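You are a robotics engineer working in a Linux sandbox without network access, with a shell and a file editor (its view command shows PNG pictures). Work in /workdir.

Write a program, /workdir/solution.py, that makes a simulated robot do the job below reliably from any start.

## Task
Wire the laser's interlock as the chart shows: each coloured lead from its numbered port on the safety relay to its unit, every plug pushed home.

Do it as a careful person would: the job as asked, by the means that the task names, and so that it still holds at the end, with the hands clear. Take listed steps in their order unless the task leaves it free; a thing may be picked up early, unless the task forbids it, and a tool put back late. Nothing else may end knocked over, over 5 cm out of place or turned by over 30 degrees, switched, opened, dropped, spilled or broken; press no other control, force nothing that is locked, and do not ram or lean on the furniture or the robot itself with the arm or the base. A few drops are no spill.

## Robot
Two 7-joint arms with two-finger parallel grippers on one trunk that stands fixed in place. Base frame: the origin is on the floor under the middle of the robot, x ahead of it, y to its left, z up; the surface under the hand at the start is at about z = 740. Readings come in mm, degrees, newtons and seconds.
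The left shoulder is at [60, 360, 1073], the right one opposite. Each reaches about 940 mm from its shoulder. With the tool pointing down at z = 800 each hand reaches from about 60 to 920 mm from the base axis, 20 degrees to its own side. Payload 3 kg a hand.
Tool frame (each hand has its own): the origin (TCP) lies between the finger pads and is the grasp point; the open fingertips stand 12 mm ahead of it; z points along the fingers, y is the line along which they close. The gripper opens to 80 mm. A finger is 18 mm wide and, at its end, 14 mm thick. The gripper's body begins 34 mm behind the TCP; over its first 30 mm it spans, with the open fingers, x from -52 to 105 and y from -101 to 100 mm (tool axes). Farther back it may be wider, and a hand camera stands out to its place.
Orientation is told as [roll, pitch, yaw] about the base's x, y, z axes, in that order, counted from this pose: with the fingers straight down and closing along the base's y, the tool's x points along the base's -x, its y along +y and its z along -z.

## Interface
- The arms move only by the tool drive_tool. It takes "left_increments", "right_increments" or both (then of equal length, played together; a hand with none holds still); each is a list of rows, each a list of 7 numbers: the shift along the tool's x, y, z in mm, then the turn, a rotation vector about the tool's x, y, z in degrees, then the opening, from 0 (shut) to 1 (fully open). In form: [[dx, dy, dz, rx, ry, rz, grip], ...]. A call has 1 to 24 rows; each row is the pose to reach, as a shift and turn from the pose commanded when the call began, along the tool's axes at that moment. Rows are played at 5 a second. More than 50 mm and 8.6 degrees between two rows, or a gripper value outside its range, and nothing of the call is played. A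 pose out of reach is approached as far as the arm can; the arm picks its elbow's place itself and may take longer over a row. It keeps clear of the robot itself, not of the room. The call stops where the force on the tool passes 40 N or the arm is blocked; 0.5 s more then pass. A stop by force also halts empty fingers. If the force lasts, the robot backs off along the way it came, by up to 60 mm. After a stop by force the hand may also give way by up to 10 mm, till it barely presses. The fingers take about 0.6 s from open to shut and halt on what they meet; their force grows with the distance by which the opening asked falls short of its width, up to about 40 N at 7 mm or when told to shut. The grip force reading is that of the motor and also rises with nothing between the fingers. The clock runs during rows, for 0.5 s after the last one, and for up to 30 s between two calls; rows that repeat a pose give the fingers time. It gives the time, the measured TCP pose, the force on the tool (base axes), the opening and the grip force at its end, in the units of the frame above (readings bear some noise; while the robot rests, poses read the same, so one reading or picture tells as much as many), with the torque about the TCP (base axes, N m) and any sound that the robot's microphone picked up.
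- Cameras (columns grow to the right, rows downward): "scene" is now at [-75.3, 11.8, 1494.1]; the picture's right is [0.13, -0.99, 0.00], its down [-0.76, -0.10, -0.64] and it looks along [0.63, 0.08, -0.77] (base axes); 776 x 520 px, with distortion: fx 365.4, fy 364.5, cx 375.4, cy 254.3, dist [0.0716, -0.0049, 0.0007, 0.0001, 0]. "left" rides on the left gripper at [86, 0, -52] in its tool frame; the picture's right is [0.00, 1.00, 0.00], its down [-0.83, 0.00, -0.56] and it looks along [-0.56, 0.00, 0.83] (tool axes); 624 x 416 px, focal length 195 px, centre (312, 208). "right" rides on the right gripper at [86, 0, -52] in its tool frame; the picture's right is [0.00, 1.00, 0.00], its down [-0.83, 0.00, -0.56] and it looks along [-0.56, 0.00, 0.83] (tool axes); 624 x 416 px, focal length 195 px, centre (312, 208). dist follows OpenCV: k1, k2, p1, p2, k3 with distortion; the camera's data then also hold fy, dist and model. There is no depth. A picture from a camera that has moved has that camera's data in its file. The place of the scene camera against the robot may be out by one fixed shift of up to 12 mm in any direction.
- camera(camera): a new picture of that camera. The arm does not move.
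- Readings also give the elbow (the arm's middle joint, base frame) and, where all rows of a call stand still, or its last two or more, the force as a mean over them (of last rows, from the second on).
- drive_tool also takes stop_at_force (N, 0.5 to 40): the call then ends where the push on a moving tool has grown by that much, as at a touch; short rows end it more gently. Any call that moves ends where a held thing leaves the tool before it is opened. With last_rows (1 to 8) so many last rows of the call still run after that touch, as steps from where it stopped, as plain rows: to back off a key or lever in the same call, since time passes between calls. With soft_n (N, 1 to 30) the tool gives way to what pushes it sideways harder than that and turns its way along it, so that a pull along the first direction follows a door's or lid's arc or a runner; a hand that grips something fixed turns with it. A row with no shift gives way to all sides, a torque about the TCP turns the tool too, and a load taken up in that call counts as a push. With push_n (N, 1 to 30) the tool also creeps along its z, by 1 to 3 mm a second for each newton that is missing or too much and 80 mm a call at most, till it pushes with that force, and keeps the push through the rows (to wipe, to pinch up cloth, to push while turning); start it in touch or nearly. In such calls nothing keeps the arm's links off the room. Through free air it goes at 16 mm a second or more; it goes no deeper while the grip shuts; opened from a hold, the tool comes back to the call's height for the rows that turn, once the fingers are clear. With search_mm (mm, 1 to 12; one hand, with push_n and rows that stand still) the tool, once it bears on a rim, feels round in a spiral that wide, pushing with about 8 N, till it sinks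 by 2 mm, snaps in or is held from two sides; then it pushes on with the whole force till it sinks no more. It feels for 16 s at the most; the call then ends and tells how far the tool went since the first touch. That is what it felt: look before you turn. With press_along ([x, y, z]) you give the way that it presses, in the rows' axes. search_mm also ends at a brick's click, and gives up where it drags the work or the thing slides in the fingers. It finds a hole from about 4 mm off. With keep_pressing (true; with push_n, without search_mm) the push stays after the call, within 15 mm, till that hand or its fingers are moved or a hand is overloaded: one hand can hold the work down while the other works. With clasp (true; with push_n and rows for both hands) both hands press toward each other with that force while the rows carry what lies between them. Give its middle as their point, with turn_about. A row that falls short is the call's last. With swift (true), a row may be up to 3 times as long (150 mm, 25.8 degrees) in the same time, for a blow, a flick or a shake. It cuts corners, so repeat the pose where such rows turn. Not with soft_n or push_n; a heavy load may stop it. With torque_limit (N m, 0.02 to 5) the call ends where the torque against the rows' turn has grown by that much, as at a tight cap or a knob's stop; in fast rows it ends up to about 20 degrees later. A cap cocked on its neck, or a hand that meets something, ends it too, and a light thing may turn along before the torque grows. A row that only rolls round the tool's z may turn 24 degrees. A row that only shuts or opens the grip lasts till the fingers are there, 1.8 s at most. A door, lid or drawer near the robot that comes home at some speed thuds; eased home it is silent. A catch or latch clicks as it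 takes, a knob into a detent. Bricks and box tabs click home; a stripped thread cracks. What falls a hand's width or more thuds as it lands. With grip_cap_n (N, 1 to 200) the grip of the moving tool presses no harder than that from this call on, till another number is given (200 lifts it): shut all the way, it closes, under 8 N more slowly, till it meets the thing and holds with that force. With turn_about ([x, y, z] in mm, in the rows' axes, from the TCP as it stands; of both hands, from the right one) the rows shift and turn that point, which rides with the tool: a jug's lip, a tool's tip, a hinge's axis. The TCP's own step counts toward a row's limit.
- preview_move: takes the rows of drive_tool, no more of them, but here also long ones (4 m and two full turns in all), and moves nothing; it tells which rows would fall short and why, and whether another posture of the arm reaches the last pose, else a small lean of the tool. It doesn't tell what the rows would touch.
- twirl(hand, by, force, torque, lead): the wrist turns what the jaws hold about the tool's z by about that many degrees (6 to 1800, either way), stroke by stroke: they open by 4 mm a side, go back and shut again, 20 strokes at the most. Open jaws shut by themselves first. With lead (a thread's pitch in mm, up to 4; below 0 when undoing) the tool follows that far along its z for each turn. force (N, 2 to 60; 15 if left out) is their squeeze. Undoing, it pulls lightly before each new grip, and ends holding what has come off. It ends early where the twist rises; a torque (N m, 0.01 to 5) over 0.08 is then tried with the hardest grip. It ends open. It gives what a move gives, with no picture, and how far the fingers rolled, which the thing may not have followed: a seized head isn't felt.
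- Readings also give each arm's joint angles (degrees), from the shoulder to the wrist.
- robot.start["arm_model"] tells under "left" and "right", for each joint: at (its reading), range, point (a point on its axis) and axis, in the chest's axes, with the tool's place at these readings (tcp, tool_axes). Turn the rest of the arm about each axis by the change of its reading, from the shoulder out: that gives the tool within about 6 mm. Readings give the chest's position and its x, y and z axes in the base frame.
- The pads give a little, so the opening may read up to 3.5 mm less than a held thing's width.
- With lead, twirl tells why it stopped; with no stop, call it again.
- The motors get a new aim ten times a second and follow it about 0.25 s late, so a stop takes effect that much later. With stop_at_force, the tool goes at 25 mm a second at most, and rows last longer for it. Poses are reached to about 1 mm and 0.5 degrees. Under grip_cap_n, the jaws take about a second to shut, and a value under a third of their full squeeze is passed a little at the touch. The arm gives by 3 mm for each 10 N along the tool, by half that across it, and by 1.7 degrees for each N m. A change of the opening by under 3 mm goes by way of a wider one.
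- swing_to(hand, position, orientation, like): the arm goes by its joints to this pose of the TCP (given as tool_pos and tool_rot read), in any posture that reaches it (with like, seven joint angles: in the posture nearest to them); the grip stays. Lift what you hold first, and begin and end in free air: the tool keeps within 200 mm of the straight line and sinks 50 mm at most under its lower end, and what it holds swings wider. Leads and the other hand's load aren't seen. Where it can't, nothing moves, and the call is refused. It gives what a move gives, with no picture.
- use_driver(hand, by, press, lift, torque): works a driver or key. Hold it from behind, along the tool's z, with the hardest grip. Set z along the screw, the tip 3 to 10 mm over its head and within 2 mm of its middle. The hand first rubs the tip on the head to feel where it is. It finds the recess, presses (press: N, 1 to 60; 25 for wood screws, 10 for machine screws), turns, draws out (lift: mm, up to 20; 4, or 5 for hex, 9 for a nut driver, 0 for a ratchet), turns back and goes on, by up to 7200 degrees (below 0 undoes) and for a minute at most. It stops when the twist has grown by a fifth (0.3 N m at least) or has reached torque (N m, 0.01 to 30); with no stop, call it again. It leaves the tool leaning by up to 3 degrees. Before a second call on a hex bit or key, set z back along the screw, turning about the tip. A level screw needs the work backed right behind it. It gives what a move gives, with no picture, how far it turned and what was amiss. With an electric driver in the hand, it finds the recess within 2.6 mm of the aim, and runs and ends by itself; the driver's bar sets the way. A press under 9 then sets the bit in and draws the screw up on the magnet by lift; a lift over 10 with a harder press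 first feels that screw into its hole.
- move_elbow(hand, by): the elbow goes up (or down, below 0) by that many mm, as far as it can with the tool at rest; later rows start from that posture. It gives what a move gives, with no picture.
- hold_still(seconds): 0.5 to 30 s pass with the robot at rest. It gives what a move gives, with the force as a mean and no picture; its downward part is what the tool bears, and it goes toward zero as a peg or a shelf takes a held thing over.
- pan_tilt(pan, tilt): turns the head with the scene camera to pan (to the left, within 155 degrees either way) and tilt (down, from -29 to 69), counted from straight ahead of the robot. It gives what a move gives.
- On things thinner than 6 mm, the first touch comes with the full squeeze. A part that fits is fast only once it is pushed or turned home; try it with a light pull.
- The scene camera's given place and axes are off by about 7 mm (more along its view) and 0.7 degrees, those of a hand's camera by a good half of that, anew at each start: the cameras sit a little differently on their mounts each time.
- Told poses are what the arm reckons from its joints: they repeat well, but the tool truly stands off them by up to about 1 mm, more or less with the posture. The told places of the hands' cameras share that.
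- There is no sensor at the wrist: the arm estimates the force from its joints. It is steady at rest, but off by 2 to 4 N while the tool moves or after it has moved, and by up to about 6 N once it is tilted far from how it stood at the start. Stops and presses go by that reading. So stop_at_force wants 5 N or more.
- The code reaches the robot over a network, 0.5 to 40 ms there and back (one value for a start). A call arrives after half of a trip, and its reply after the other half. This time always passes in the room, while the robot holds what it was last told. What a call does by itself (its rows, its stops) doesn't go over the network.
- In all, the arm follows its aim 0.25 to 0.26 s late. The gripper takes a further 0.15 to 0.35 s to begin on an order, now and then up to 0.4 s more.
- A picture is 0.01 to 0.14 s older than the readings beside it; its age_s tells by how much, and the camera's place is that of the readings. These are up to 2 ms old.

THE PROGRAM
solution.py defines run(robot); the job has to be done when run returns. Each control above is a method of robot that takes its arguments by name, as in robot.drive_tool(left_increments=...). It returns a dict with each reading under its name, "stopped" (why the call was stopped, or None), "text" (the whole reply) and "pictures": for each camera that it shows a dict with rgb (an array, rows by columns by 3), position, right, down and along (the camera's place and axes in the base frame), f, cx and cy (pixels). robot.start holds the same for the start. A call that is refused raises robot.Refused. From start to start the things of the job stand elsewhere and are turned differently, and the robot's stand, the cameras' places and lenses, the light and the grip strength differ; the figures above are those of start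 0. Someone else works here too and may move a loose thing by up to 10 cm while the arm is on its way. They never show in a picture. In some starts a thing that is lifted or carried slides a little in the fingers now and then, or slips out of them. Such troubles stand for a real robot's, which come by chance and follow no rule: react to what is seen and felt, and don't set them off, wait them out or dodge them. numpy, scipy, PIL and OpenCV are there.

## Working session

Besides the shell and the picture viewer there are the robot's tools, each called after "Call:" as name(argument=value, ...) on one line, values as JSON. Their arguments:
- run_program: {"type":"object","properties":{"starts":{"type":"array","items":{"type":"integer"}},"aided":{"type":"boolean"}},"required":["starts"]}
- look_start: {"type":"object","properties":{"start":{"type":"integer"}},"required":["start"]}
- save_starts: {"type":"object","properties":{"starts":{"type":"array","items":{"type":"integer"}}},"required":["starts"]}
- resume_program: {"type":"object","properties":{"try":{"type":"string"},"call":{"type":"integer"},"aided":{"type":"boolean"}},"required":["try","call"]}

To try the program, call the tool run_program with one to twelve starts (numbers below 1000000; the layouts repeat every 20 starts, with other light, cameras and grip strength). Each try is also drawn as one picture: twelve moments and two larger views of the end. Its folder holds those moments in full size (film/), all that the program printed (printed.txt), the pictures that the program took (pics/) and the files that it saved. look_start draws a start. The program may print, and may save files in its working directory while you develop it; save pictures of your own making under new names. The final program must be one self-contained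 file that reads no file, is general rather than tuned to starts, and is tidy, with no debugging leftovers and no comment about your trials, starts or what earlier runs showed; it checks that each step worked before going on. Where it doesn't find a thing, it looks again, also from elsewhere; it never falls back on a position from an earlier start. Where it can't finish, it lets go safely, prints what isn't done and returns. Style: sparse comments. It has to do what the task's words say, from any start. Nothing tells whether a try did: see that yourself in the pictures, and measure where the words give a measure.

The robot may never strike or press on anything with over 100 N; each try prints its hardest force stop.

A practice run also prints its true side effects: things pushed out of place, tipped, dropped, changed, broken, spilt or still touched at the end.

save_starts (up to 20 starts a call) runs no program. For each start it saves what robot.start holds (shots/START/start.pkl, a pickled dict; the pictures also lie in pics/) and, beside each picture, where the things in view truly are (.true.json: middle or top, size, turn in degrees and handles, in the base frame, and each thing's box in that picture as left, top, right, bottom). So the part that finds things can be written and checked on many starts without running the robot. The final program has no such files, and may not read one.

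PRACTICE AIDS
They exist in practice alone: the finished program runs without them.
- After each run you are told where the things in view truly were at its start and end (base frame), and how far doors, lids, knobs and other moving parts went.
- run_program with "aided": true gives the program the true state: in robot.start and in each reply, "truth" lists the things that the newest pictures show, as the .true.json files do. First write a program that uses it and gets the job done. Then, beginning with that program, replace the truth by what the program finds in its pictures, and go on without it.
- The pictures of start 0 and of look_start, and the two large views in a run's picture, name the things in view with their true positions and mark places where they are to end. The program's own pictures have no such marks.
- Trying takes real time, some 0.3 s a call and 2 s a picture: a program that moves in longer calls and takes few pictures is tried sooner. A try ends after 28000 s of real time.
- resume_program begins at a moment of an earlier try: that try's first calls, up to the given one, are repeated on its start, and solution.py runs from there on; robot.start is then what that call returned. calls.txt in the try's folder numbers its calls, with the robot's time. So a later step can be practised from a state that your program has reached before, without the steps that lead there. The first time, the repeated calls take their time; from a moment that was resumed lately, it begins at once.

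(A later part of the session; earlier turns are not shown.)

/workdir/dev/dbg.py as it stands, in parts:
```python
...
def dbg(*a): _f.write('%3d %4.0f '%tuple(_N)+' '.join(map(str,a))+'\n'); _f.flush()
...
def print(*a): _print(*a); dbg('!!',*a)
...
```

```bash
cd /workdir; for s in 1 5 7 9 14 15; do echo "== $s: $(ls runs/012_start$s | tr '\n' ' ')"; tail -n 2 runs/012_start$s/dbg.txt 2>/dev/null | cut -c1-200; done; ls -la --time-style=full-iso runs/012_start*/ | grep -E "dbg|runs|film.png" | awk '{print $7,$9,$1}' | head -30; grep -h swing runs/012_start*/dbg.txt | awk '{s=$0; sub(/.*max x/,"",s); gsub(/[()]/,"",s); split(s,a," "); m=(a[3]>a[4])?a[3]:a[4]; if (a[1]-m>60) print}' | cut -c1-140 | head -20
```

```text
== 1: dbg.txt pics printed.txt solution.py 
227  424    play l {'stop_at_force': 8} [-131.3   60.6   15.8] F [ 1.   0.3 -0.5] gap 25.8 []
228  426    play l {} [-131.3   60.5   15.8] F [ 1.2  0.5 -0.1] gap 14.1 []
== 5: dbg.txt pics printed.txt solution.py 
355  588    held [-10.51, 0.99] back 35.0 truth (array([ 2.4,  0.5, -9.3]), 1.0, 90)
357  592    play l {'stop_at_force': 8} [-28.3 -75.   49.6] F [ 0.7 -5.7  0. ] gap 13.7 ["stopped in row 10 (left hand): the force on the tool changed by as much as was asked; the commanded pose now l
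== 7: dbg.txt pics printed.txt solution.py 
232  386    play l {} [-176.7  371.9   16.1] F [-2.4 -0.6  1.2] gap 13.9 []
238  405    play l {'stop_at_force': 8} [-103.4  452.4   18. ] F [-0.5 -0.4  2.1] gap 13.9 []
== 9: dbg.txt pics printed.txt solution.py 
372  617    close [-34.4  74.2   7.3] [-21.4   0. ] best 15.4 [  0.  -25.  -11.4] 30.5 9.0 truth [(array([ 1.6, -1.7, -0.3]), -21.0, 90)]
372  617 !! no room for the fingers at the red plug
== 14: dbg.txt pics printed.txt solution.py 
348  618    swing right [ 500.  -214.7  980. ] max x 511 (ends 399 500) min z 979
350  619 INSPECT {'p5': 0.3, 'u5': 0.8}
== 15: dbg.txt pics printed.txt solution.py 
328  593 !! the left hand did not get through: it fell short
332  600    swing left [500.  145.2 980. ] max x 504 (ends 500 499) min z 979
  runs/012_start1/:
15:42:41.560956686 dbg.txt -rw-r--r--
  runs/012_start14/:
15:58:11.704201678 dbg.txt -rw-r--r--
  runs/012_start15/:
15:58:18.300201956 dbg.txt -rw-r--r--
  runs/012_start17/:
16:34:30.624293581 dbg.txt -rw-r--r--
00:00:00.000000000 film.png -rw-r--r--
  runs/012_start3/:
16:40:00.268307485 dbg.txt -rw-r--r--
00:00:00.000000000 film.png -rw-r--r--
  runs/012_start5/:
15:58:42.948202995 dbg.txt -rw-r--r--
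  runs/012_start7/:
15:42:31.813158314 dbg.txt -rw-r--r--
  runs/012_start9/:
15:58:12.936201730 dbg.txt -rw-r--r--
  4    8    swing left [ 432.6   97.8 1000. ] max x 504 (ends 399 432) min z 1000
 19   32    swing right [ 443.6  -19.4 1000. ] max x 527 (ends 398 443) min z 1000
124  218    swing left [500.  -86.2 980. ] max x 569 (ends 499 500) min z 935
 19   32    swing right [ 444.4   25.4 1000. ] max x 544 (ends 399 444) min z 1000
183  304    swing right [ 400. -600. 1050.] max x 498 (ends 400 400) min z 870
475  863    swing right [ 400. -600. 1050.] max x 566 (ends 399 400) min z 928
  4    9    swing left [ 473.1   41.8 1000. ] max x 542 (ends 400 473) min z 1000
275  483    swing left [ 400.  600. 1050.] max x 500 (ends 399 400) min z 939
337  627    swing right [ 400. -600. 1050.] max x 564 (ends 399 399) min z 1048
556  992    swing right [ 400. -600. 1050.] max x 569 (ends 399 399) min z 1006
596 1065 !! REFUSED swing_to it found no way there; nothing moved
831 1470    swing right [ 400. -600. 1050.] max x 567 (ends 399 399) min z 1045
872 1547    swing right [ 400. -600. 1050.] max x 569 (ends 400 399) min z 1005
911 1616    swing right [ 400. -600. 1050.] max x 572 (ends 399 399) min z 1049
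969 1722    swing right [ 400. -600. 1050.] max x 572 (ends 399 399) min z 1049
1018 1811    swing right [ 400. -600. 1050.] max x 564 (ends 400 399) min z 1049
  4    8    swing right [ 485.9  -45.7 1000. ] max x 549 (ends 400 485) min z 1000
```

```bash
cd /workdir; awk '$1>=255 && $1<=470' runs/012_start17/dbg.txt | grep -v -E "swing|SEE" | cut -c1-250 | head -60
```

```text
255  415 INSPECT {'p1': 1.1, 'u1': 0.7}
262  426 MOVE left orange [-145.4  361.8    7.3] 19 -> port 3 hoist -80 grip 0.0 cpu 0.2
269  442    close [-145.2  361.8    7.3] [18.5  0. ] best 0.0 [  0.  -25.   18.5] 26.0 1.5 truth [(array([ 0.4, -0.4, -0.3]), 19.0, 90)]
273  450    play l {'stop_at_force': 8} [-146.8  361.4   16.7] F [-0.8  0.4  1.5] gap 26.5 []
274  452    play l {} [-146.7  361.4   16.9] F [-0.4  0.1  1.7] gap 13.7 []
275  456    OFF [-3.1 -2.1  0.2] [ 0.4 -0.2 -0. ] F [-1.1 -2.1  1.4] [ 57.4 -46.6 -62.4 141.3 -55.4  48.   27.9]
280  470    held [-10.2, 0.98] back 35.0 truth (array([  2.5,   0.2, -10.1]), 1.0, 91)
282  474    play l {'stop_at_force': 8} [-28.6  -0.9  49.4] F [ 1.4 -1.   0.4] gap 13.7 ["stopped in row 9 (left hand): the force on the tool changed by as much as was asked; the commanded pose now lies on the row's line"]
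283  476    play l {'push_n': 22} [-23.1  -0.5  49.5] F [-21.4  -0.8   5.4] gap 13.7 ['heard: snap']
285  481    OFF [ 6.6  1.  -0.5] [ 0.1 -0.3  0.2] F [ 0.3 -0.2  1.4] [ 33.1  14.9 -19.  137.7 -29.1   4.3  44.6]
285  481 !! the left hand did not get through: it fell short
295  499 INSPECT {'p3': 2.2, 'u3': None}
302  507 MOVE left orange [-164.9 -113.8    7.3] -39 -> unit of port 3  grip 3.3 cpu 0.1
309  521    close [-165.4 -112.9    7.3] [-40.   0.] best 6.5 [  0. -25. -10.] 39.5 9.0 truth [(array([ 0.5,  0.2, -0.3]), -40.0, 90)]
313  528    play l {'stop_at_force': 8} [-172.1 -107.8   16.5] F [-1.6  0.8  2. ] gap 39.6 []
314  530    play l {} [-172.2 -107.7   17. ] F [-0.8 -1.   3.4] gap 13.1 []
316  533    held [-9.23, 0.99] back 42.5 truth (array([ 15.3,   0.6, -10.7]), 2.0, 96)
318  536    play l {'stop_at_force': 8} [ -42.1 -265.4   48.9] F [-1.5 -2.   1.8] gap 13.0 ["stopped in row 6 (left hand): the force on the tool changed by as much as was asked; the commanded pose now lies on the row's line"]
319  546    play l {'push_n': 12, 'search_mm': 4} [ -34.9 -263.8   51. ] F [-2.2 -0.1  1.6] gap 13.0 ['the left tool went since the first touch: [6.9, 1.6, 2.1]', 'heard: snap', 'stopped in row 7 (left hand): it sank and bears again, or is held from 
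320  548    play l {'push_n': 22} [ -34.2 -265.4   51.6] F [-22.    3.4   3.9] gap 13.0 []
321  550    play l {'push_n': 22} [ -34.2 -265.4   51.6] F [-22.    3.2   3.9] gap 13.0 []
321  550 !! the plug at unit of port 3 did not go home
322  552    OFF [ 8.2  1.7 -1.1] [-0.1 -0.7  0.1] F [-0.6  0.   1.1] [ -12.5   71.7   64.4  100.3 -101.2   60.1   93. ]
322  552    play l {} [ -48.  -263.7   50.5] F [-0.6  0.   1.1] gap 13.0 ['heard: pop']
322  552 !! the left hand did not get through: it fell short
329  566    OFF [ 3.3  0.9 -0.3] [-0.1  0.1 -0.2] F [-0.1  0.1  3.1] [-126.8   79.4  115.   137.4  -64.1   98.5   14.8]
332  571 INSPECT {'p3': 2.2, 'u3': None}
338  579    OFF [-1.8  1.7  0.6] [-0.2 -0.2 -0.4] F [ 0.4 -0.2  0.6] [-88.   68.8  94.  124.2 -63.3  91.   34.6]
339  579 MOVE left orange [ -37.5 -261.3    7.3] -45 -> unit of port 3  grip 5.2 cpu 0.1
340  584    OFF [-1.4 -0.6 -2.2] [ 0.3 -0.1  0. ] F [ 0.6 -0.1 -0.9] [-29.7 -21.5  -5.5 144.8  -2.1  56.7 -33.7]
341  588    OFF [ 2.9 -0.2 -0.9] [0.2 0.  0.3] F [-2.1  1.   2.1] [-21.4  60.3  85.5 105.4 -62.   78.9  80.2]
345  592    close [ -38.2 -261.4    7.3] [-45.8   0. ] best 5.1 [  0.  -25.  -15.8] 39.5 9.0 truth [(array([ 0.6,  0. , -0.3]), -45.0, 89)]
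346  594    OFF [-1.2 -2.3 -0.2] [-0.1 -0.2  0.1] F [-0.7 -1.2  1.1] [ -15.4   67.2   62.9  103.9 -100.3   51.2   78.7]
349  598    play l {'stop_at_force': 8} [ -45.  -254.5   15.7] F [0.6 0.1 2.1] gap 40.0 []
350  599    play l {} [ -45.6 -255.    15.9] F [-3.4 -0.6  1.2] gap 13.3 []
352  602    held [-7.64, 0.98] back 42.5 truth (array([13.2, -0.3, -7.8]), 0.0, 88)
354  605    play l {'stop_at_force': 8} [ -40.1 -265.1   48. ] F [-1.9  1.5  2. ] gap 13.3 ["stopped in row 7 (left hand): the force on the tool changed by as much as was asked; the commanded pose now lies on the row's line"]
355  615    play l {'push_n': 12, 'search_mm': 4} [ -33.3 -264.9   47.1] F [-0.9  0.4  1. ] gap 13.3 ['the left tool went since the first touch: [5.9, 0.7, -1.0]', 'heard: snap', 'stopped in row 7 (left hand): it sank and bears again, or is held from
356  647    play l {'push_n': 22} [ -33.  -265.5   47.1] F [-22.4   7.2   4.4] gap 13.3 []
357  649    play l {'push_n': 22} [ -33.  -265.6   47.1] F [-23.    7.6   5.5] gap 13.3 []
357  649 !! the plug at unit of port 3 did not go home
358  651    OFF [ 8.5  1.3 -0.5] [-0.1 -0.6 -0.2] F [-1.5 -0.3  1.1] [ -7.7  66.5  58.5  99.1 -97.   57.3  93.1]
358  651    play l {} [ -46.5 -264.3   46.6] F [-1.5 -0.3  1.1] gap 13.3 ['heard: pop']
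358  651 !! the left hand did not get through: it fell short
362  658    OFF [-0.1  2.1 -1.8] [0.1 0.7 0.2] F [0.4 0.9 1.6] [-51.1  61.3  79.1 113.2 -65.9  70.5  55.1]
368  670 INSPECT {'p3': 1.8, 'u3': None}
375  678 MOVE left orange [ -41.7 -259.7    7.3] -45 -> unit of port 3  grip 3.9 cpu 0.1
381  690    close [ -43.2 -259.2    7.3] [-43.5   0. ] best 3.4 [  0.  -25.  -23.5] 35.0 5.0 truth [(array([ 2.5, -0.3, -0.3]), -44.0, 89)]
385  696    play l {'stop_at_force': 8} [ -44.1 -257.6   16.2] F [-2.7 -0.5  1.3] gap 39.6 []
386  698    play l {} [ -44.2 -257.6   16. ] F [-1.9  0.5  0.7] gap 13.7 []
388  700    held [-8.28, 0.97] back 35.0 truth (array([ 7.9,  0.4, -9.5]), 0.0, 90)
390  703    play l {'stop_at_force': 8} [ -33.4 -265.5   48.5] F [ 0.1 -2.1  1.2] gap 13.7 ["stopped in row 8 (left hand): the force on the tool changed by as much as was asked; the commanded pose now lies on the row's line"]
391  710    play l {'push_n': 12, 'search_mm': 4} [ -29.  -265.3   49.4] F [-1.3  0.6  0.2] gap 13.7 ['the left tool went since the first touch: [4.5, 0.1, 1.1]', 'heard: snap', 'stopped in row 7 (left hand): it sank and bears again, or is held from 
392  712    play l {'push_n': 22} [ -28.8 -265.7   49.2] F [-21.8   7.    5. ] gap 13.7 []
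393  714    play l {'push_n': 22} [ -28.5 -265.9   49. ] F [-21.7   7.2   6.1] gap 13.7 []
393  714 !! the plug at unit of port 3 did not go home
394  716    OFF [8.3 0.5 0.3] [-0.1 -0.5 -0.1] F [-1.4 -0.3  1.6] [ -4.4  62.5  53.7  98.1 -91.8  53.   92.7]
394  716    play l {} [ -42.2 -265.4   49.3] F [-1.4 -0.3  1.6] gap 13.7 ['heard: pop']
394  716 !! the left hand did not get through: it fell short
404  733 INSPECT {'p3': 1.9, 'u3': None}
```

```bash
cd /workdir; awk '$1>=690' runs/012_start3/dbg.txt | grep -E "MOVE|close|!!" | grep -v -E "REFUSED" | cut -c1-200 | head -48; echo; awk '$1>=470' runs/012_start17/dbg.txt | grep -E "MOVE|close|!!" | cut -c1-200 | head -70
```

```text
699 1243 !! the white plug sits badly in the fingers
720 1275 MOVE right white [-193.1   39.4    7.3] 10 -> port 4 hoist -16 grip 0.0 cpu 0.2
726 1284    close [-194.8   41.     9.8] [ 4.4 -6.2] best 0.0 [  0.  -25.    4.4] 26.0 1.5 truth [(array([-0.1,  0.3, -0.8]), 4.0, 82)]
737 1309 !! the white plug sits badly in the fingers
759 1347 MOVE left white [-158.8   69.7    7.3] -25 -> unit of port 4  grip 17.5 cpu 0.1
765 1356    close [-157.8   69.8    7.3] [-24.6   0. ] best 17.2 [  0.  -25.  -24.6] 21.0 9.0 truth [(array([-0.6,  1. , -0.3]), -25.0, 90)]
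769 1361 !! a finger met something beside the white plug
777 1372 MOVE left white [-158.8   70.     7.3] -26 -> unit of port 4  grip 7.2 cpu 0.1
783 1382    close [-158.1   69.8    7.3] [-24.6   0. ] best 15.0 [  0.  -25.  -24.6] 21.0 9.0 truth [(array([-0.3,  1. , -0.3]), -25.0, 90)]
783 1382 !! no room for the fingers at the white plug
791 1395 MOVE left white [-158.6   69.9    7.3] -25 -> unit of port 4  grip 7.3 cpu 0.1
797 1404    close [-157.9   69.8    7.3] [-24.7   0. ] best 15.8 [  0.  -25.  -24.7] 21.0 9.0 truth [(array([-0.5,  1. , -0.3]), -25.0, 90)]
797 1404 !! no room for the fingers at the white plug
805 1416 MOVE right white [-191.4   38.6    7.3] 10 -> port 4 hoist -16 grip 0.0 cpu 0.2
811 1425    close [-192.6   40.3   10.5] [ 4.5 -7.8] best 0.0 [  0.  -25.    4.5] 26.0 1.5 truth [(array([-0.2,  1. , -1.5]), 4.0, 82)]
822 1451 !! the white plug sits badly in the fingers
845 1490 MOVE right white [-192.4   40.3    7.3] 10 -> port 4 hoist -16 grip 0.5 cpu 0.2
852 1504    close [-193.8   41.3   10.6] [ 3.4 -7.7] best 0.8 [  0.  -25.    3.4] 26.0 5.0 truth [(array([-0.1,  1.2, -1.6]), 3.0, 82)]
863 1528 !! the white plug sits badly in the fingers
887 1569 MOVE right white [-168.8   75.1    7.3] 142 -> port 4  grip 3.0 cpu 0.4
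894 1580    close [-165.2   72.6    7.3] [143.8 -19.5] best 4.6 [  0.  -25.  113.8] 39.5 1.5 truth [(array([ 2.9, -0.7, -0.3]), -27.0, 90)]
902 1597 !! the white plug sits badly in the fingers
925 1635 MOVE left white [-210.3  -11.1    7.3] -90 -> port 4 hoist -16 grip 0.0 cpu 0.1
932 1646    close [-210.2   -8.3   10.6] [-92.2   2.7] best 0.0 [  0.  -25.  -92.2] 26.0 1.5 truth [(array([ 1.5,  3. , -3.6]), -92.0, 90)]
934 1650 !! the white plug has moved
942 1663 MOVE right white [-208.7    1.     7.3] 77 -> port 4 hoist -16 grip 1.6 cpu 0.2
949 1676    close [-210.1   -5.1    8.5] [ 64.7 -48.1] best 0.7 [  0.  -25.   64.7] 26.0 5.0 truth [(array([ 1.4, -0.3, -1.5]), -92.0, 90)]
960 1703 !! the white plug sits badly in the fingers
990 1750 MOVE right white [-201.6   59.8    7.3] 174 -> port 4 hoist -16 grip 1.7 cpu 0.2
997 1761    close [-202.6   60.3    9.6] [176.1 -12.8] best 1.7 [  0.  -25.  156.1] 35.0 1.5 truth [(array([ 2.8,  1.1, -0.6]), 176.0, 84)]
1009 1793 !! the white plug sits badly in the fingers
1033 1835 MOVE right white [-170.7  -59.9    7.3] 61 -> port 4 hoist -16 grip 6.6 cpu 0.1
1040 1848    close [-171.   -62.1    7.3] [59.8  0. ] best 18.3 [  0.  -25.   29.8] 39.5 9.0 truth [(array([ 5.6,  9.2, -0.3]), -120.0, 90)]
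1040 1848 !! no room for the fingers at the white plug
1049 1861 MOVE right white [-170.4  -59.8    7.3] 60 -> port 4 hoist -16 grip 6.5 cpu 0.1
1056 1871    close [-170.9  -62.     7.3] [59.7  0. ] best 18.1 [  0.  -25.   29.7] 39.5 9.0 truth [(array([ 5.6,  9. , -0.3]), -120.0, 90)]
1056 1871 !! no room for the fingers at the white plug
1065 1883 MOVE right white [-170.4  -60.2    7.3] 60 -> port 4 hoist -16 grip 6.1 cpu 0.2
1072 1893    close [-171.1  -62.     7.3] [59.3  0. ] best 18.5 [  0.  -25.   29.3] 39.5 9.0 truth [(array([ 5.7,  9. , -0.3]), -120.0, 90)]
1072 1893 !! no room for the fingers at the white plug
1081 1908 MOVE right white [-170.7  -60.5    7.3] 61 -> port 4 hoist -16 grip 6.1 cpu 0.2
1088 1918    close [-170.8  -61.7    7.8] [58.3 -9.8] best 17.9 [  0.  -25.   28.3] 39.5 9.0 truth [(array([ 5.4,  8.8, -0.8]), -120.0, 90)]
1088 1918 !! no room for the fingers at the white plug
1097 1932 MOVE right white [-170.6  -60.4    7.3] 61 -> port 4 hoist -16 grip 6.7 cpu 0.2
1104 1942    close [-170.8  -61.6    7.3] [59.5  0. ] best 18.0 [  0.  -25.   29.5] 39.5 9.0 truth [(array([ 5.5,  8.7, -0.3]), -120.0, 90)]
1104 1942 !! no room for the fingers at the white plug
1113 1954 MOVE right white [-170.5  -59.7    7.3] 60 -> port 4 hoist -16 grip 6.2 cpu 0.2
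1120 1964    close [-170.6  -61.7    7.3] [59.1  0. ] best 18.4 [  0.  -25.   29.1] 39.5 9.0 truth [(array([ 5.2,  8.8, -0.3]), -120.0, 90)]

489  884 MOVE left white [-193.2   38.6    7.3] 15 -> port 4 hoist -17 grip 1.5 cpu 0.7
496  896    close [-193.9   41.2   10.1] [ 6.8 -9.4] best 1.8 [  0.  -25.    6.8] 21.0 5.0 truth [(array([-0.1,  0.2, -0.1]), 7.0, 80)]
507  919 !! the white plug sits badly in the fingers
528  950 MOVE left white [-212.5    5.4    7.3] -52 -> port 4  grip 2.5 cpu 0.1
534  959    close [-212.4    8.7    7.3] [-52.5 -11.1] best 1.7 [  0.  -25.  -72.5] 35.0 1.5 truth [(array([0.4, 0.4, 0.7]), -55.0, 88)]
536  962 !! the white plug has moved
544  975 MOVE left white [-206.6   -1.7    7.3] -50 -> port 4  grip 1.2 cpu 0.2
550  985    close [-211.9    8.2    7.3] [-52.1  -9.3] best 1.7 [  0.  -25.  -72.1] 35.0 1.5 truth [(array([-0. ,  0.9,  0.7]), -55.0, 88)]
552  988 !! the white plug has moved
560 1004 MOVE left white [-188.7   38.5    7.3] 11 -> unit of port 4 hoist 50 grip 0.8 cpu 0.9
567 1019    close [-189.9   41.2   10.7] [ 4.4 -8.8] best 0.0 [  0.  -25.    4.4] 26.0 1.5 truth [(array([-0.2, -0.5, -0.7]), 4.0, 80)]
578 1042 !! the white plug sits badly in the fingers
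599 1080 MOVE left white [-189.8  169.8    7.3] 98 -> unit of port 4 hoist 110 grip 3.0 cpu 0.5
606 1091    close [-186.4  163.9    7.3] [ 88.9 -39.8] best 24.0 [  0.  -25.   88.9] 21.0 1.5 truth [(array([ 0.1,  0. , -0.3]), -76.0, 90)]
606 1091 !! no room for the fingers at the white plug
614 1105 MOVE left white [-188.1  161.9    7.3] -76 -> port 4 hoist -17 grip 4.0 cpu 0.1
621 1116    close [-186.5  161.2    7.3] [-70.7 -19.2] best 19.5 [  0.  -25.  -40.7] 34.5 9.0 truth [(array([ 0.2,  2.7, -0.3]), -76.0, 90)]
621 1116 !! no room for the fingers at the white plug
629 1126 MOVE left white [-193.3  242.8    7.3] 5 -> unit of port 4 hoist 110 grip 13.0 cpu 0.1
636 1142    close [-194.4  243.2   10.8] [ 4.8 -6.8] best 16.1 [  0.  -25.    4.8] 26.0 1.5 truth [(array([ 1.3, -0.2, -0.8]), 1.0, 81)]
647 1165 !! the white plug sits badly in the fingers
668 1200 MOVE left white [-163.2  235.2    7.3] -5 -> unit of port 4 hoist 110 grip 11.7 cpu 0.1
675 1213    close [-164.9  236.2   10.8] [-4.7 -6.1] best 14.2 [  0.  -25.   -4.7] 26.0 1.5 truth [(array([ 0.9, -0.5, -0.8]), -8.0, 81)]
686 1237 !! the white plug sits badly in the fingers
707 1272 MOVE left white [-190.8  247.     7.3] -2 -> unit of port 4 hoist 110 grip 18.0 cpu 0.1
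714 1285    close [-191.9  247.5   14.1] [ -2.2 -10.1] best 19.3 [  0.  -25.  -32.2] 39.5 1.5 truth [(array([-0.2,  0.1, -1.1]), -6.0, 79)]
725 1310 !! the white plug sits badly in the fingers
746 1344 MOVE left white [-192.8  203.2    7.3] -35 -> unit of port 4 hoist 110 grip 0.0 cpu 0.1
753 1356    close [-192.9  205.1    9.9] [-35.6 -10.6] best 0.9 [  0.  -25.  -35.6] 26.0 5.0 truth [(array([-0. ,  1.2,  0.1]), -40.0, 81)]
764 1381 !! the white plug sits badly in the fingers
785 1413 MOVE left white [-179.4  180.2    7.3] 93 -> port 4 hoist -17 grip 19.7 cpu 0.7
792 1425    close [-176.2  174.3    7.3] [ 84.2 -34.3] best 25.7 [  0.  -25.   84.2] 26.0 1.5 truth [(array([-0.7, -0.3, -0.3]), -81.0, 90)]
792 1425 !! no room for the fingers at the white plug
800 1437 MOVE left white [-187.6  249.     7.3] -1 -> unit of port 4 hoist 110 grip 20.6 cpu 0.1
807 1447    close [-188.7  249.5   12.5] [ -1.  -13.6] best 21.4 [  0. -25. -31.] 39.5 5.0 truth [(array([ 0.7,  0.1, -1.5]), -6.0, 76)]
818 1471 !! the white plug sits badly in the fingers
839 1505 MOVE left white [-182.4  168.9    7.3] -83 -> port 4 hoist -17 grip 17.5 cpu 0.1
846 1518    close [-182.   169.5    7.3] [-82.   0.] best 24.0 [  0. -25. -82.] 21.0 9.0 truth [(array([ 1.3,  0.5, -0.3]), -83.0, 90)]
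846 1518 !! no room for the fingers at the white plug
854 1532 MOVE left white [-183.9  249.2    7.3] 1 -> unit of port 4 hoist 110 grip 20.4 cpu 0.1
861 1548    close [-184.9  249.6   10.9] [ 1.5 -9.5] best 22.5 [  0.  -25.    1.5] 26.0 1.5 truth [(array([-0.2, -0.3, -0.9]), -3.0, 78)]
863 1550 !! the white plug has moved
871 1567 MOVE left white [-182.1  166.4    7.3] -83 -> port 4 hoist -17 grip 18.9 cpu 0.1
878 1579    close [-182.2  168.9    7.3] [-81.8   0. ] best 24.0 [  0.  -25.  -81.8] 21.0 9.0 truth [(array([ 1.5,  1.1, -0.3]), -83.0, 90)]
880 1583 !! the white plug has moved
888 1596 MOVE left white [-184.3  248.8    7.3] 1 -> unit of port 4 hoist 110 grip 21.0 cpu 0.1
895 1609    close [-184.9  249.6   11. ] [  1.5 -10.7] best 22.6 [  0.  -25.    1.5] 26.0 1.5 truth [(array([-0.1, -0.3, -1. ]), -3.0, 78)]
897 1611 !! the white plug has moved
905 1626 MOVE left white [-182.4  168.9    7.3] -83 -> port 4 hoist -17 grip 17.4 cpu 0.1
912 1638    close [-181.4  169.9    7.3] [-81.3   0. ] best 23.9 [  0.  -25.  -81.3] 21.0 9.0 truth [(array([ 0.7,  0.1, -0.3]), -83.0, 90)]
912 1638 !! no room for the fingers at the white plug
920 1648 MOVE left white [-183.7  249.7    7.3] 2 -> unit of port 4 hoist 110 grip 20.9 cpu 0.1
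927 1662    close [-185.4  249.7   12.1] [  1.4 -10.7] best 22.6 [  0.  -25.    1.4] 26.0 1.5 truth [(array([ 0.3, -0.4, -2.1]), -3.0, 78)]
929 1666 !! the white plug has moved
937 1681 MOVE left white [-182.2  167.9    7.3] -83 -> port 4 hoist -17 grip 17.6 cpu 0.1
944 1692    close [-181.6  169.7    7.3] [-80.7  -9.8] best 23.9 [  0.  -25.  -80.7] 21.0 9.0 truth [(array([ 0.9,  0.3, -0.3]), -83.0, 90)]
944 1692 !! no room for the fingers at the white plug
952 1706 MOVE left white [-184.3  249.1    7.3] 1 -> unit of port 4 hoist 110 grip 20.5 cpu 0.1
959 1721    close [-184.9  249.5   11.6] [ 1.5 -9.8] best 23.3 [  0.  -25.    1.5] 21.0 1.5 truth [(array([-0.1, -0.2, -1.6]), -3.0, 78)]
961 1723 !! the white plug has moved
969 1737 MOVE left white [-181.9  164.8    7.3] -82 -> port 4 hoist -17 grip 18.7 cpu 0.1
976 1749    close [-181.1  170.     7.3] [-76.  -27.7] best 22.9 [  0. -25. -46.] 34.5 9.0 truth [(array([ 0.4,  0. , -0.3]), -83.0, 90)]
978 1752 !! the white plug has moved
986 1767 MOVE left white [-183.9  248.8    7.3] 1 -> unit of port 4 hoist 110 grip 21.0 cpu 0.1
993 1780    close [-185.1  249.6   11.4] [  1.5 -10.2] best 22.6 [  0.  -25.    1.5] 26.0 1.5 truth [(array([-0. , -0.3, -1.4]), -3.0, 78)]
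995 1782 !! the white plug has moved
1003 1799 MOVE left white [-182.3  168.6    7.3] -83 -> port 4 hoist -17 grip 17.6 cpu 0.1
1010 1811    close [-181.7  169.7    7.3] [-81.3   0. ] best 23.9 [  0.  -25.  -81.3] 21.0 9.0 truth [(array([ 1.1,  0.3, -0.3]), -83.0, 90)]
1010 1811 !! no room for the fingers at the white plug
1013 1818 !! Not done: white plug to unit of port 4, white plug to port 4
```

```bash
cd /workdir; for s in 1 5 7 9 14 15; do echo "== $s"; grep -E "MOVE|!!" runs/012_start$s/dbg.txt | grep -v "fell short" | cut -c1-140; done; echo; grep -h "push_n" runs/012_start*/dbg.txt | grep -c snap; grep -h "held" runs/012_start*/dbg.txt | grep -v ", 0.0\]" | wc -l
```

```text
== 1
 39   67 MOVE left green [-169.  -263.3    7.3] -33 -> [-105.   431.5   45. ] hoist 531 grip 0.0 cpu 0.4
 66  125 MOVE right blue [ -86.7 -115.6    7.3] 25 -> unit of port 5 hoist -264 grip 0.0 cpu 0.2
109  212 MOVE right blue [-155.2 -241.6    7.3] 38 -> port 5  grip 0.0 cpu 0.2
127  244 !! the plug at port 5 did not go home
146  276 MOVE left orange [-104.2  233.6    7.3] 21 -> unit of port 3 hoist -188 grip 0.0 cpu 0.2
178  345 MOVE right orange [-161.9 -157.     7.3] 40 -> port 3  grip 0.0 cpu 0.2
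217  410 MOVE left red [-129.    60.9    7.3] 25 -> unit of port 2 hoist 167 grip 0.7 cpu 0.2
== 5
 39   60 MOVE left orange [-138.3  139.2    7.3] -29 -> [-105.   193.1   45. ] hoist 293 grip 0.0 cpu 0.3
 66  106 MOVE left red [-127.6   85.8    7.3] -15 -> unit of port 2 hoist 126 grip 0.0 cpu 0.3
 97  160 MOVE left red [-182.1  112.1    7.3] -43 -> port 2  grip 0.0 cpu 0.2
105  171 !! the red plug has moved
113  180 MOVE left red [-181.   113.     7.3] -44 -> port 2  grip 0.0 cpu 0.2
121  191 !! the red plug has moved
129  201 MOVE left red [-180.8  112.4    7.3] -44 -> port 2  grip 0.0 cpu 0.2
137  212 !! the red plug has moved
145  222 MOVE left red [-181.5  112.8    7.3] -43 -> port 2  grip 0.0 cpu 0.2
179  268 MOVE left blue [-85.7 -97.9   7.3] 2 -> [-105.   393.1   45. ] hoist 493 grip 0.0 cpu 0.3
205  315 MOVE right green [-165.8  -66.6    7.3] -2 -> port 1 hoist -25 grip 0.0 cpu 0.4
235  368 MOVE left green [-166.1  -47.     7.3] -41 -> unit of port 1  grip 0.0 cpu 0.2
271  420 MOVE left orange [-175.4  304.1    7.3] 27 -> port 3 hoist -100 grip 0.0 cpu 0.4
311  503 MOVE right orange [-168.5  -79.     7.3] 1 -> unit of port 3  grip 0.7 cpu 0.2
337  548 MOVE left blue [-143.1  484.3    7.3] 1 -> port 5 hoist -173 grip 0.0 cpu 0.3
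== 7
 39   63 MOVE left orange [-206.   102.2    7.3] -27 -> [-105.   272.3   45. ] hoist 372 grip 0.0 cpu 0.4
 65  110 MOVE left red [-145.   175.     7.3] 17 -> unit of port 2  grip 0.0 cpu 0.2
 90  147 MOVE left red [-104.8   71.2    7.3] -34 -> port 2  grip 0.0 cpu 0.2
115  186 MOVE right green [-107.8 -161.4    7.3] 15 -> [-105.  -427.7   45. ] hoist -527 grip 0.0 cpu 0.3
141  231 MOVE left blue [ -82.1 -117.6    7.3] 5 -> [-105.  -147.7   45. ] hoist -47 grip 0.0 cpu 0.2
167  279 MOVE right green [-103.1 -424.7    7.3] -14 -> [-105.  -467.7   45. ] hoist -567 grip 0.0 cpu 0.2
194  326 MOVE right white [ -82.3 -331.6    7.3] 13 -> [-105.  -367.7   45. ] hoist -267 grip 0.0 cpu 0.2
220  369 MOVE left orange [-175.5  372.     7.3] 19 -> [-105.   452.3   45. ] hoist 352 grip 0.0 cpu 0.2
== 9
 38   65 MOVE right blue [-95.5 -18.7   7.3] 19 -> [-105.  -447.3   45. ] hoist -547 grip 0.0 cpu 0.3
 64  114 MOVE right green [-129.3 -191.     7.3] 0 -> unit of port 1  grip 0.0 cpu 0.2
 90  154 MOVE right green [-120.2  -63.6    7.3] 17 -> port 1  grip 0.0 cpu 0.3
118  199 MOVE left orange [-124.2  249.3    7.3] 17 -> port 3 hoist -100 grip 0.0 cpu 0.2
158  272 MOVE right orange [-160.3 -111.4    7.3] -25 -> unit of port 3  grip 3.2 cpu 0.2
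184  312 MOVE left red [-114.7   72.9    7.3] -10 -> port 2  grip 0.0 cpu 0.2
193  326 !! the red plug has moved
201  337 MOVE left red [-84.5 189.7   7.3] -11 -> unit of port 2  grip 0.0 cpu 0.2
226  372 MOVE left red [-111.1   76.6    7.3] -35 -> port 2  grip 0.0 cpu 0.1
244  416 !! the plug at port 2 did not go home
261  443 MOVE left red [-36.   65.9   7.3] -27 -> port 2  grip 4.2 cpu 0.1
272  461 !! missed the red plug
281  473 MOVE left red [-33.6  73.2   7.3] -22 -> port 2  grip 5.0 cpu 0.2
287  482 !! no room for the fingers at the red plug
295  493 MOVE left red [-33.6  73.8   7.3] -21 -> port 2  grip 5.3 cpu 0.1
302  507 !! no room for the fingers at the red plug
310  519 MOVE left red [-33.9  73.2   7.3] -22 -> port 2  grip 4.6 cpu 0.1
316  529 !! no room for the fingers at the red plug
324  542 MOVE left red [-33.6  73.3   7.3] -22 -> port 2  grip 5.6 cpu 0.1
330  551 !! no room for the fingers at the red plug
338  562 MOVE left red [-33.6  74.1   7.3] -22 -> port 2  grip 4.5 cpu 0.1
344  573 !! no room for the fingers at the red plug
352  586 MOVE left red [-33.8  74.1   7.3] -22 -> port 2  grip 4.9 cpu 0.1
358  595 !! no room for the fingers at the red plug
366  606 MOVE left red [-33.8  73.8   7.3] -21 -> port 2  grip 5.0 cpu 0.1
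372  617 !! no room for the fingers at the red plug
== 14
 38   62 MOVE right blue [ -67.4 -109.     7.3] -4 -> [-105.  -586.9   45. ] hoist -486 grip 0.0 cpu 0.3
 65  112 MOVE left red [-84.   87.6   7.3] 12 -> unit of port 2 hoist 145 grip 0.0 cpu 0.2
 95  165 MOVE left red [-187.4  117.7    7.3] -48 -> port 2  grip 0.0 cpu 0.2
121  207 MOVE left white [-159.5 -231.1    7.3] -30 -> unit of port 4 hoist 70 grip 0.0 cpu 0.2
139  246 !! the white plug sits badly in the fingers
160  274 MOVE right green [ -82.6 -271.9    7.3] 18 -> unit of port 1 hoist -89 grip 0.0 cpu 0.5
201  346 MOVE right green [-158.6  -55.2    7.3] 36 -> port 1  grip 0.0 cpu 0.3
238  402 MOVE left white [-193.6   21.6    7.3] -8 -> unit of port 4 hoist 110 grip 14.5 cpu 0.4
256  435 !! the white plug sits badly in the fingers
277  468 MOVE right blue [-101.9 -590.4    7.3] 15 -> unit of port 5 hoist -259 grip 0.7 cpu 0.4
319  560 MOVE right blue [-149.2 -237.8    7.3] 36 -> port 5  grip 0.0 cpu 0.2
== 15
 38   60 MOVE right green [-141.4 -150.6    7.3] 1 -> [-105.  -428.2   45. ] hoist -528 grip 0.0 cpu 0.3
 65  109 MOVE left red [-126.8   69.8    7.3] 20 -> unit of port 2 hoist 164 grip 0.7 cpu 0.3
 95  164 MOVE left red [-185.2  135.     7.3] -49 -> port 2  grip 0.0 cpu 0.2
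121  204 MOVE right white [-154.2 -334.3    7.3] 11 -> port 4 hoist -17 grip 2.9 cpu 0.4
138  236 !! the white plug sits badly in the fingers
160  271 MOVE left blue [-106.9  -24.9    7.3] -18 -> port 5 hoist -174 grip 0.0 cpu 0.2
200  341 MOVE right blue [-161.  -205.1    7.3] -40 -> unit of port 5  grip 0.0 cpu 0.2
238  409 MOVE right green [-168.1 -543.     7.3] -28 -> unit of port 1 hoist -70 grip 0.0 cpu 0.3
280  492 MOVE left green [-170.   -42.     7.3] 43 -> port 1  grip 3.2 cpu 0.2
306  544 MOVE left orange [-81.6 328.3   7.3] 5 -> port 3 hoist -80 grip 0.0 cpu 0.1

47
63
```

```bash
cd /workdir; awk '$1>=109 && $1<=146' runs/012_start1/dbg.txt | grep -v -E "swing" | cut -c1-330; echo; awk '$1>=226 && $1<=275' runs/012_start9/dbg.txt | grep -v -E "swing" | cut -c1-330; echo;  grep -E "SEE" runs/012_start7/dbg.txt | cut -c1-420
```

```text
109  212 SEE {'red': [(-129, 61, 24), (-68, -25, 27)], 'orange': [(-104, 234, 21), (-149, 345, 21)], 'green': [(-166, 545, 26), (-104, 428, 12)], 'blue': [(-155, -241, 38)], 'white': [(3, -440, 18), (-39, -326, 20)]} {'white': ['blue']} parks 0
109  212 MOVE right blue [-155.2 -241.6    7.3] 38 -> port 5  grip 0.0 cpu 0.2
115  221    close [-155.3 -241.1    7.3] [37.3  0. ] best 0.0 [  0.  -25.   37.3] 26.0 1.5 truth [(array([ 2. ,  3.5, -0.3]), 38.0, 90)]
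119  227    play r {'stop_at_force': 8} [-156.5 -241.8   16.7] F [-1.4 -0.9  0.5] gap 26.2 []
120  228    play r {} [-156.4 -241.8   16.8] F [-2.2 -2.3  0.2] gap 14.1 []
122  232    held [-9.78, 0.98] back 35.0 truth (array([ 6. , -0.2, -9.5]), 0.0, 93)
124  234    play r {'stop_at_force': 8} [-38.7 -75.   47.1] F [-1.3 -1.7  0. ] gap 13.7 ["stopped in row 4 (right hand): the force on the tool changed by as much as was asked; the commanded pose now lies on the row's lin"]
125  240    play r {'push_n': 12, 'search_mm': 4} [-31.5 -72.4  45.6] F [-1.4 -0.5  1.1] gap 13.7 ['the right tool went since the first touch: [7.2, 2.2, -1.9]', 'stopped in row 7 (right hand): it sank and bears again, or is held from two sides; the commanded pose is now the measured one']
126  242    play r {'push_n': 22} [-29.1 -71.9  45.3] F [-20.3  -6.4   4.2] gap 13.7 []
127  244    play r {'push_n': 22} [-28.4 -71.8  45. ] F [-21.2  -7.4   5. ] gap 13.7 []
127  244 !! the plug at port 5 did not go home
128  245    OFF [ 8.4 -1.1 -0.1] [ 0.2 -0.6  0.3] F [ 1.4 -0.9 -0.2] [  3.2  67.9  45.3  77.8 -81.4  46.9  77.7]
128  245 !! the right hand did not get through: it fell short
139  268 INSPECT {'p5': None, 'u5': 2.7}
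144  275    OFF [-1.7  1.8  0. ] [-0.2  0.  -0.2] F [ 0.1 -1.3 -0.8] [-25.2  -4.2  21.8 136.7   1.8  52.2  -4.8]
146  276 SEE {'red': [(-67, -24, 27), (-129, 60, 25)], 'orange': [(-104, 233, 21), (-149, 345, 22)], 'green': [(-165, 546, 26), (-103, 428, 12)], 'blue': [(-38, -83, 52)], 'white': [(-37, -324, 20), (6, -439, 18)]} {'white': ['blue']} parks 1
146  276 MOVE left orange [-104.2  233.6    7.3] 21 -> unit of port 3 hoist -188 grip 0.0 cpu 0.2

226  372 SEE {'red': [(-111, 76, -35)], 'blue': [(-162, -568, -26), (-102, -446, -12)], 'white': [(-145, -363, -1), (-142, -243, 0)]} {} parks 0
226  372 MOVE left red [-111.1   76.6    7.3] -35 -> port 2  grip 0.0 cpu 0.1
227  376    OFF [1.9 1.8 0.2] [-0.1  0.  -0.2] F [-0.5  0.4  0. ] [-135.    64.2  115.   139.4  -55.1   85.3    8.9]
232  382    close [-111.2   76.5    7.3] [-34.3   0. ] best 0.7 [  0.  -25.  -34.3] 26.0 5.0 truth [(array([ 0.9, -1. , -0.3]), -34.0, 90)]
236  387    play l {'stop_at_force': 8} [-115.    78.9   16.3] F [-0.3 -0.1  0.9] gap 25.7 []
237  389    play l {} [-115.    78.9   16.3] F [-1.1  0.1  0.6] gap 13.6 []
239  392    held [-9.96, 0.99] back 38.5 truth (array([ 4.9, -0.3, -9.3]), -1.0, 89)
241  395    play l {'stop_at_force': 8} [-35.6  36.2  49.2] F [-3.  -0.7  1.5] gap 13.6 ["stopped in row 8 (left hand): the force on the tool changed by as much as was asked; the commanded pose now lies on the row's line"]
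242  412    play l {'push_n': 12, 'search_mm': 4} [-29.6  36.3  47.2] F [-5.3 -6.9  5.9] gap 13.3 ['the left tool went since the first touch: [5.7, -0.1, -2.2]']
243  414    play l {'push_n': 22} [-28.6  36.2  45. ] F [-21.3  -0.4   6.7] gap 13.3 []
244  416    play l {'push_n': 22} [-28.5  36.2  44.9] F [-20.   -1.3   6.7] gap 13.3 []
244  416 !! the plug at port 2 did not go home
245  417    OFF [ 9.1  5.6 -1.2] [ 0.1 -0.5  0.3] F [ 2.9 -0.5  2.2] [-15.1  65.6  52.5  93.3 -93.3  47.6  80. ]
245  417 !! the left hand did not get through: it fell short
249  426    OFF [-1.1  2.5 -1.5] [0.2 0.3 0.3] F [1.4 2.6 2.5] [-43.2  59.7  68.5  94.1 -59.1  69.8  39.5]
254  432 INSPECT {'u2': 0.4, 'p2': None}
261  443 SEE {'red': [(-35, 65, -27)], 'blue': [(-161, -569, -26), (-101, -447, -11)], 'white': [(-142, -243, 0), (-144, -364, -1)]} {} parks 0
261  443 MOVE left red [-36.   65.9   7.3] -27 -> port 2  grip 4.2 cpu 0.1
267  452    close [-35.6  65.5   7.3] [-27.7   0. ] best 5.5 [  0.  -25.   -7.7] 35.0 9.0 truth [(array([ 0.9, -0.5, -0.3]), -27.0, 90)]
271  458    play l {'stop_at_force': 8} [-43.8  69.8  16.4] F [-2.7  1.9  4.4] gap 34.7 []
272  461    OFF [-2.7 -2.6  9.8] [-0.2 -0.3 -0.1] F [-10.5   2.9  22.3] [-17.1  63.6  47.1  96.6 -93.7  36.3  75.1]
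272  461    play l {} [-46.5  67.2  26.2] F [-10.5   2.9  22.3] gap 3.7 []
272  461 !! missed the red plug
274  466    OFF [  4.6   1.6 -11.4] [0.4 0.5 0.1] F [-0.5 -0.9  0.1] [-26.7  48.5  61.5 103.  -74.9  45.2  62.2]
274  466 !! the left hand did not get through: it fell short

 39   63 SEE {'red': [(-107, 59, 20), (-145, 175, 16)], 'orange': [(-205, 102, -26), (-151, 242, -11)], 'green': [(-107, -161, 15), (-75, -276, 12)], 'blue': [(-92, 3, 3), (-82, -117, 3)], 'white': [(-81, -330, 10), (-104, -212, 10)]} {'red': ['orange']} parks 2
 65  110 SEE {'red': [(-145, 174, 16), (-107, 58, 20)], 'orange': [(-175, 372, 19), (-103, 268, 14)], 'green': [(-107, -161, 15), (-75, -276, 12)], 'blue': [(-92, 2, 4), (-82, -117, 4)], 'white': [(-82, -331, 9), (-105, -213, 10)]} {'white': ['green']} parks 1
 90  147 SEE {'red': [(-104, 71, -33)], 'orange': [(-175, 372, 19), (-104, 268, 16)], 'green': [(-107, -161, 14), (-75, -276, 13)], 'blue': [(-92, 2, 4), (-82, -117, 4)], 'white': [(-82, -331, 10), (-105, -212, 11)]} {'orange': ['red']} parks 1
115  186 SEE {'orange': [(-175, 372, 19), (-103, 267, 14)], 'green': [(-107, -161, 15), (-74, -276, 12)], 'blue': [(-92, 2, 4), (-82, -117, 4)], 'white': [(-81, -330, 9), (-104, -212, 11)]} {} parks 1
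141  231 SEE {'orange': [(-176, 372, 19), (-104, 267, 14)], 'green': [(-175, -530, -21), (-102, -424, -14)], 'blue': [(-92, 2, 4), (-82, -117, 4)], 'white': [(-82, -331, 12), (-104, -212, 11)]} {} parks 0
167  279 SEE {'orange': [(-176, 372, 19), (-104, 268, 14)], 'green': [(-176, -530, -20), (-103, -424, -14)], 'blue': [(-143, -138, -16)], 'white': [(-82, -331, 12), (-104, -212, 11)]} {} parks 0
194  326 SEE {'orange': [(-175, 372, 19), (-103, 267, 14)], 'green': [(-105, -464, -14), (-174, -581, -29)], 'blue': [(-143, -138, -16)], 'white': [(-82, -331, 12), (-104, -212, 11)]} {} parks 0
220  369 SEE {'orange': [(-175, 372, 19), (-103, 267, 15)], 'green': [(-174, -582, -30), (-104, -465, -15)], 'blue': [(-142, -138, -16)], 'white': [(-100, -371, 12), (-170, -257, 27)]} {} parks 0
```

```bash
cd /workdir; python3 - <<'E'
import re,glob,numpy as np
np.set_printoptions(precision=1,suppress=True,linewidth=200)
for f in sorted(glob.glob('runs/01[12]_*/dbg.txt')):
    E={'left':[],'right':[]}; H={'left':[],'right':[]}; C={'left':[],'right':[]}
    for l in open(f):
        if 'PANEL' in l: pan=l.split('PANEL')[1].split('{')[0]
        if ' MOVE ' in l: side=l.split()[3]; col=l.split()[4]
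        m=re.search(r'truth \[\(array\(\[(.*?)\]\), (.*?),',l)
        if 'close' in l and m and col!='white' and abs(float(m[2]))<100: E[side].append([float(x) for x in m[1].split(',')])
        m=re.search(r'held \[(.*?), (.*?)\] back (.*?) truth \(array\(\[(.*?)\]\)',l)
        if m and float(m[2])>.5: t=[float(x) for x in m[4].split(',')]; H[side].append([t[0]-(float(m[3])-33.5),t[1],t[2]-float(m[1])])
    print(f[5:16],pan)
    for s in E:
        if E[s]: print('    ',s,len(E[s]),'close',np.mean(E[s],0),np.std(E[s],0),' held',np.mean(H[s],0) if H[s] else '',np.std(H[s],0) if H[s] else '')
E
```

```text
011_start0/  646.1 144.4 [ 2.8  0.1  4.9  0.1 -0.   0.2] [ 1.2 -1.6  0.5  0.1 -0.1 -0.3] 
     left 6 close [-0.9  0.8 -0.3] [0.2 0.3 0. ]  held [-1.  -0.2  0.5] [0.9 0.2 0.2]
     right 3 close [-0.9  1.   0. ] [0.4 0.4 0.5]  held [-0.5  0.1  0.3] [0.1 0.3 0.6]
011_start11  696.0 45.1 [ 0.7  0.6  0.4 -0.2 -0.4  0.3] [-0.8  1.5  5.3  0.2 -0.   0.8] 
     left 3 close [-1.6  0.1 -0.3] [0.1 0.1 0. ]  held [-1.7  0.2  0.4] [0.4 0.2 0.6]
     right 4 close [-1.  -0.1 -0.3] [0.3 0.1 0. ]  held [2.9 0.1 0.4] [5.5 0.2 0.4]
011_start13  644.9 94.8 [-5.  -0.1 -3.4 -0.2  0.4 -0.3] [ 3.3  1.3 -9.9  0.  -0.4 -0.2] 
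     left 8 close [ 0.8  0.6 -0.3] [0.4 0.3 0. ]  held [0.5 0.2 1. ] [0.3 0.3 0.6]
     right 1 close [0.1 0.8 0.7] [0. 0. 0.]  held [1.  0.4 1.1] [0.5 0.1 0.8]
011_start8/  694.0 44.5 [-1.6  1.4  1.6  0.1  0.1  0.3] [ -2.5   0.3 -12.   -0.5   0.1  -0.3] 
     left 4 close [ 0.8  1.  -0.3] [0.3 0.5 0. ]  held [0.5 0.3 1.6] [0.6 0.2 0.5]
     right 5 close [ 0.8  0.9 -0.1] [0.1 0.4 0.4]  held [0.7 0.  1.3] [0.8 0.4 0.9]
012_start1/  744.4 143.5 [ 3.4  1.1 -3.9 -0.3  0.1  0.4] [-2.4 -3.4 -6.5 -0.4 -0.1  0.2] 
     left 3 close [ 2.7  0.8 -1.2] [0.3 0.3 1.2]  held [ 2.7  0.  -0.4] [0. 0. 0.]
     right 3 close [ 2.   3.4 -0.3] [0.8 0.  0. ]  held [ 4.1 -0.4 -0.4] [0.3 0.2 0.5]
012_start14  643.4 144.9 [-1.1 -3.2  5.6 -0.   0.6  0.3] [ 0.2  1.9 -0.4  0.1  0.   0.3] 
     left 2 close [ 1.8  0.2 -0.3] [0.2 0.2 0. ]  held [ 1.4 -0.2  0.6] [0.  0.2 0. ]
     right 5 close [ 1.6  0.3 -0.5] [0.4 0.2 0.5]  held [ 1.4 -0.6  0.8] [0.7 0.2 0.6]
012_start15  694.1 145.2 [ 1.7  1.8  0.9 -0.2 -0.1  0. ] [-2.6 -2.7  2.  -0.4  0.1 -0. ] 
     left 5 close [ 1.1 -0.4 -0.3] [0.4 0.5 0. ]  held [ 1.1 -0.6  1.4] [0.5 0.2 0.3]
     right 3 close [ 1.7  0.9 -0.3] [0.2 0.3 0. ]  held [1.  0.  1.3] [0.  0.6 0.1]
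012_start17  645.1 195.0 [ 1.2  1.1 -2.   0.1  0.3  0.4] [ 0.1  2.7  3.  -0.3  0.  -0.1] 
     left 10 close [ 0.8  0.1 -0.5] [0.7 0.4 1. ]  held [ 2.6  0.1 -0.1] [2.2 0.5 1. ]
     right 1 close [-0.6  0.  -0.3] [0. 0. 0.]  held [-0.3 -0.3  1.2] [0. 0. 0.]
012_start3/  694.8 94.3 [-0.1  1.5 -3.  -0.  -0.2 -0.1] [-2.8  1.2  0.6  0.3  0.  -0.5] 
     left 8 close [-0.3  0.8 -0.2] [0.5 0.3 0.3]  held [-0.3  0.2  0.7] [0.7 0.5 0.6]
     right 1 close [ 0.5  0.9 -0.3] [0. 0. 0.]  held [-0.8  0.  -0.3] [0. 0. 0.]
012_start5/  695.0 -4.1 [ 1.3 -6.3  2.2 -0.3  0.1  0.1] [ 1.8  0.6  0.   0.3 -0.  -0.3] 
     left 10 close [ 1.  -0.1 -1.3] [0.5 0.5 1. ]  held [1.2 0.6 0.8] [0.7 0.3 0.3]
     right 2 close [ 1.  -0.6  0.2] [0.2 0.2 0.5]  held [ 1.  -0.2  1.2] [0. 0. 0.]
012_start7/  795.2 144.7 [ 0.  -1.2  3.5 -0.3 -0.2 -0.4] [-0.8  0.4  1.8 -0.4 -0.2 -0.2] 
     left 5 close [-0.5  0.6 -0.1] [0.7 0.4 0.4]  held [-0.8  0.3  0.1] [0.3 0.1 0.1]
     right 2 close [-0.4  0.5  0.2] [0.4 0.  0.5]  held  
012_start9/  745.2 -3.7 [ 0.  -4.  -4.8  0.3  0.1 -0.5] [ 2.3 -0.5 -0.7  0.1 -0.1  0.1] 
     left 12 close [ 0.9 -1.3 -0.5] [0.6 0.5 0.6]  held [-0.2 -0.1  0.8] [0.2 0.3 0.7]
     right 4 close [ 0.1 -0.4 -0.3] [0.6 0.2 0. ]  held [1.6 0.3 1.3] [1.4 0.2 0.3]
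```

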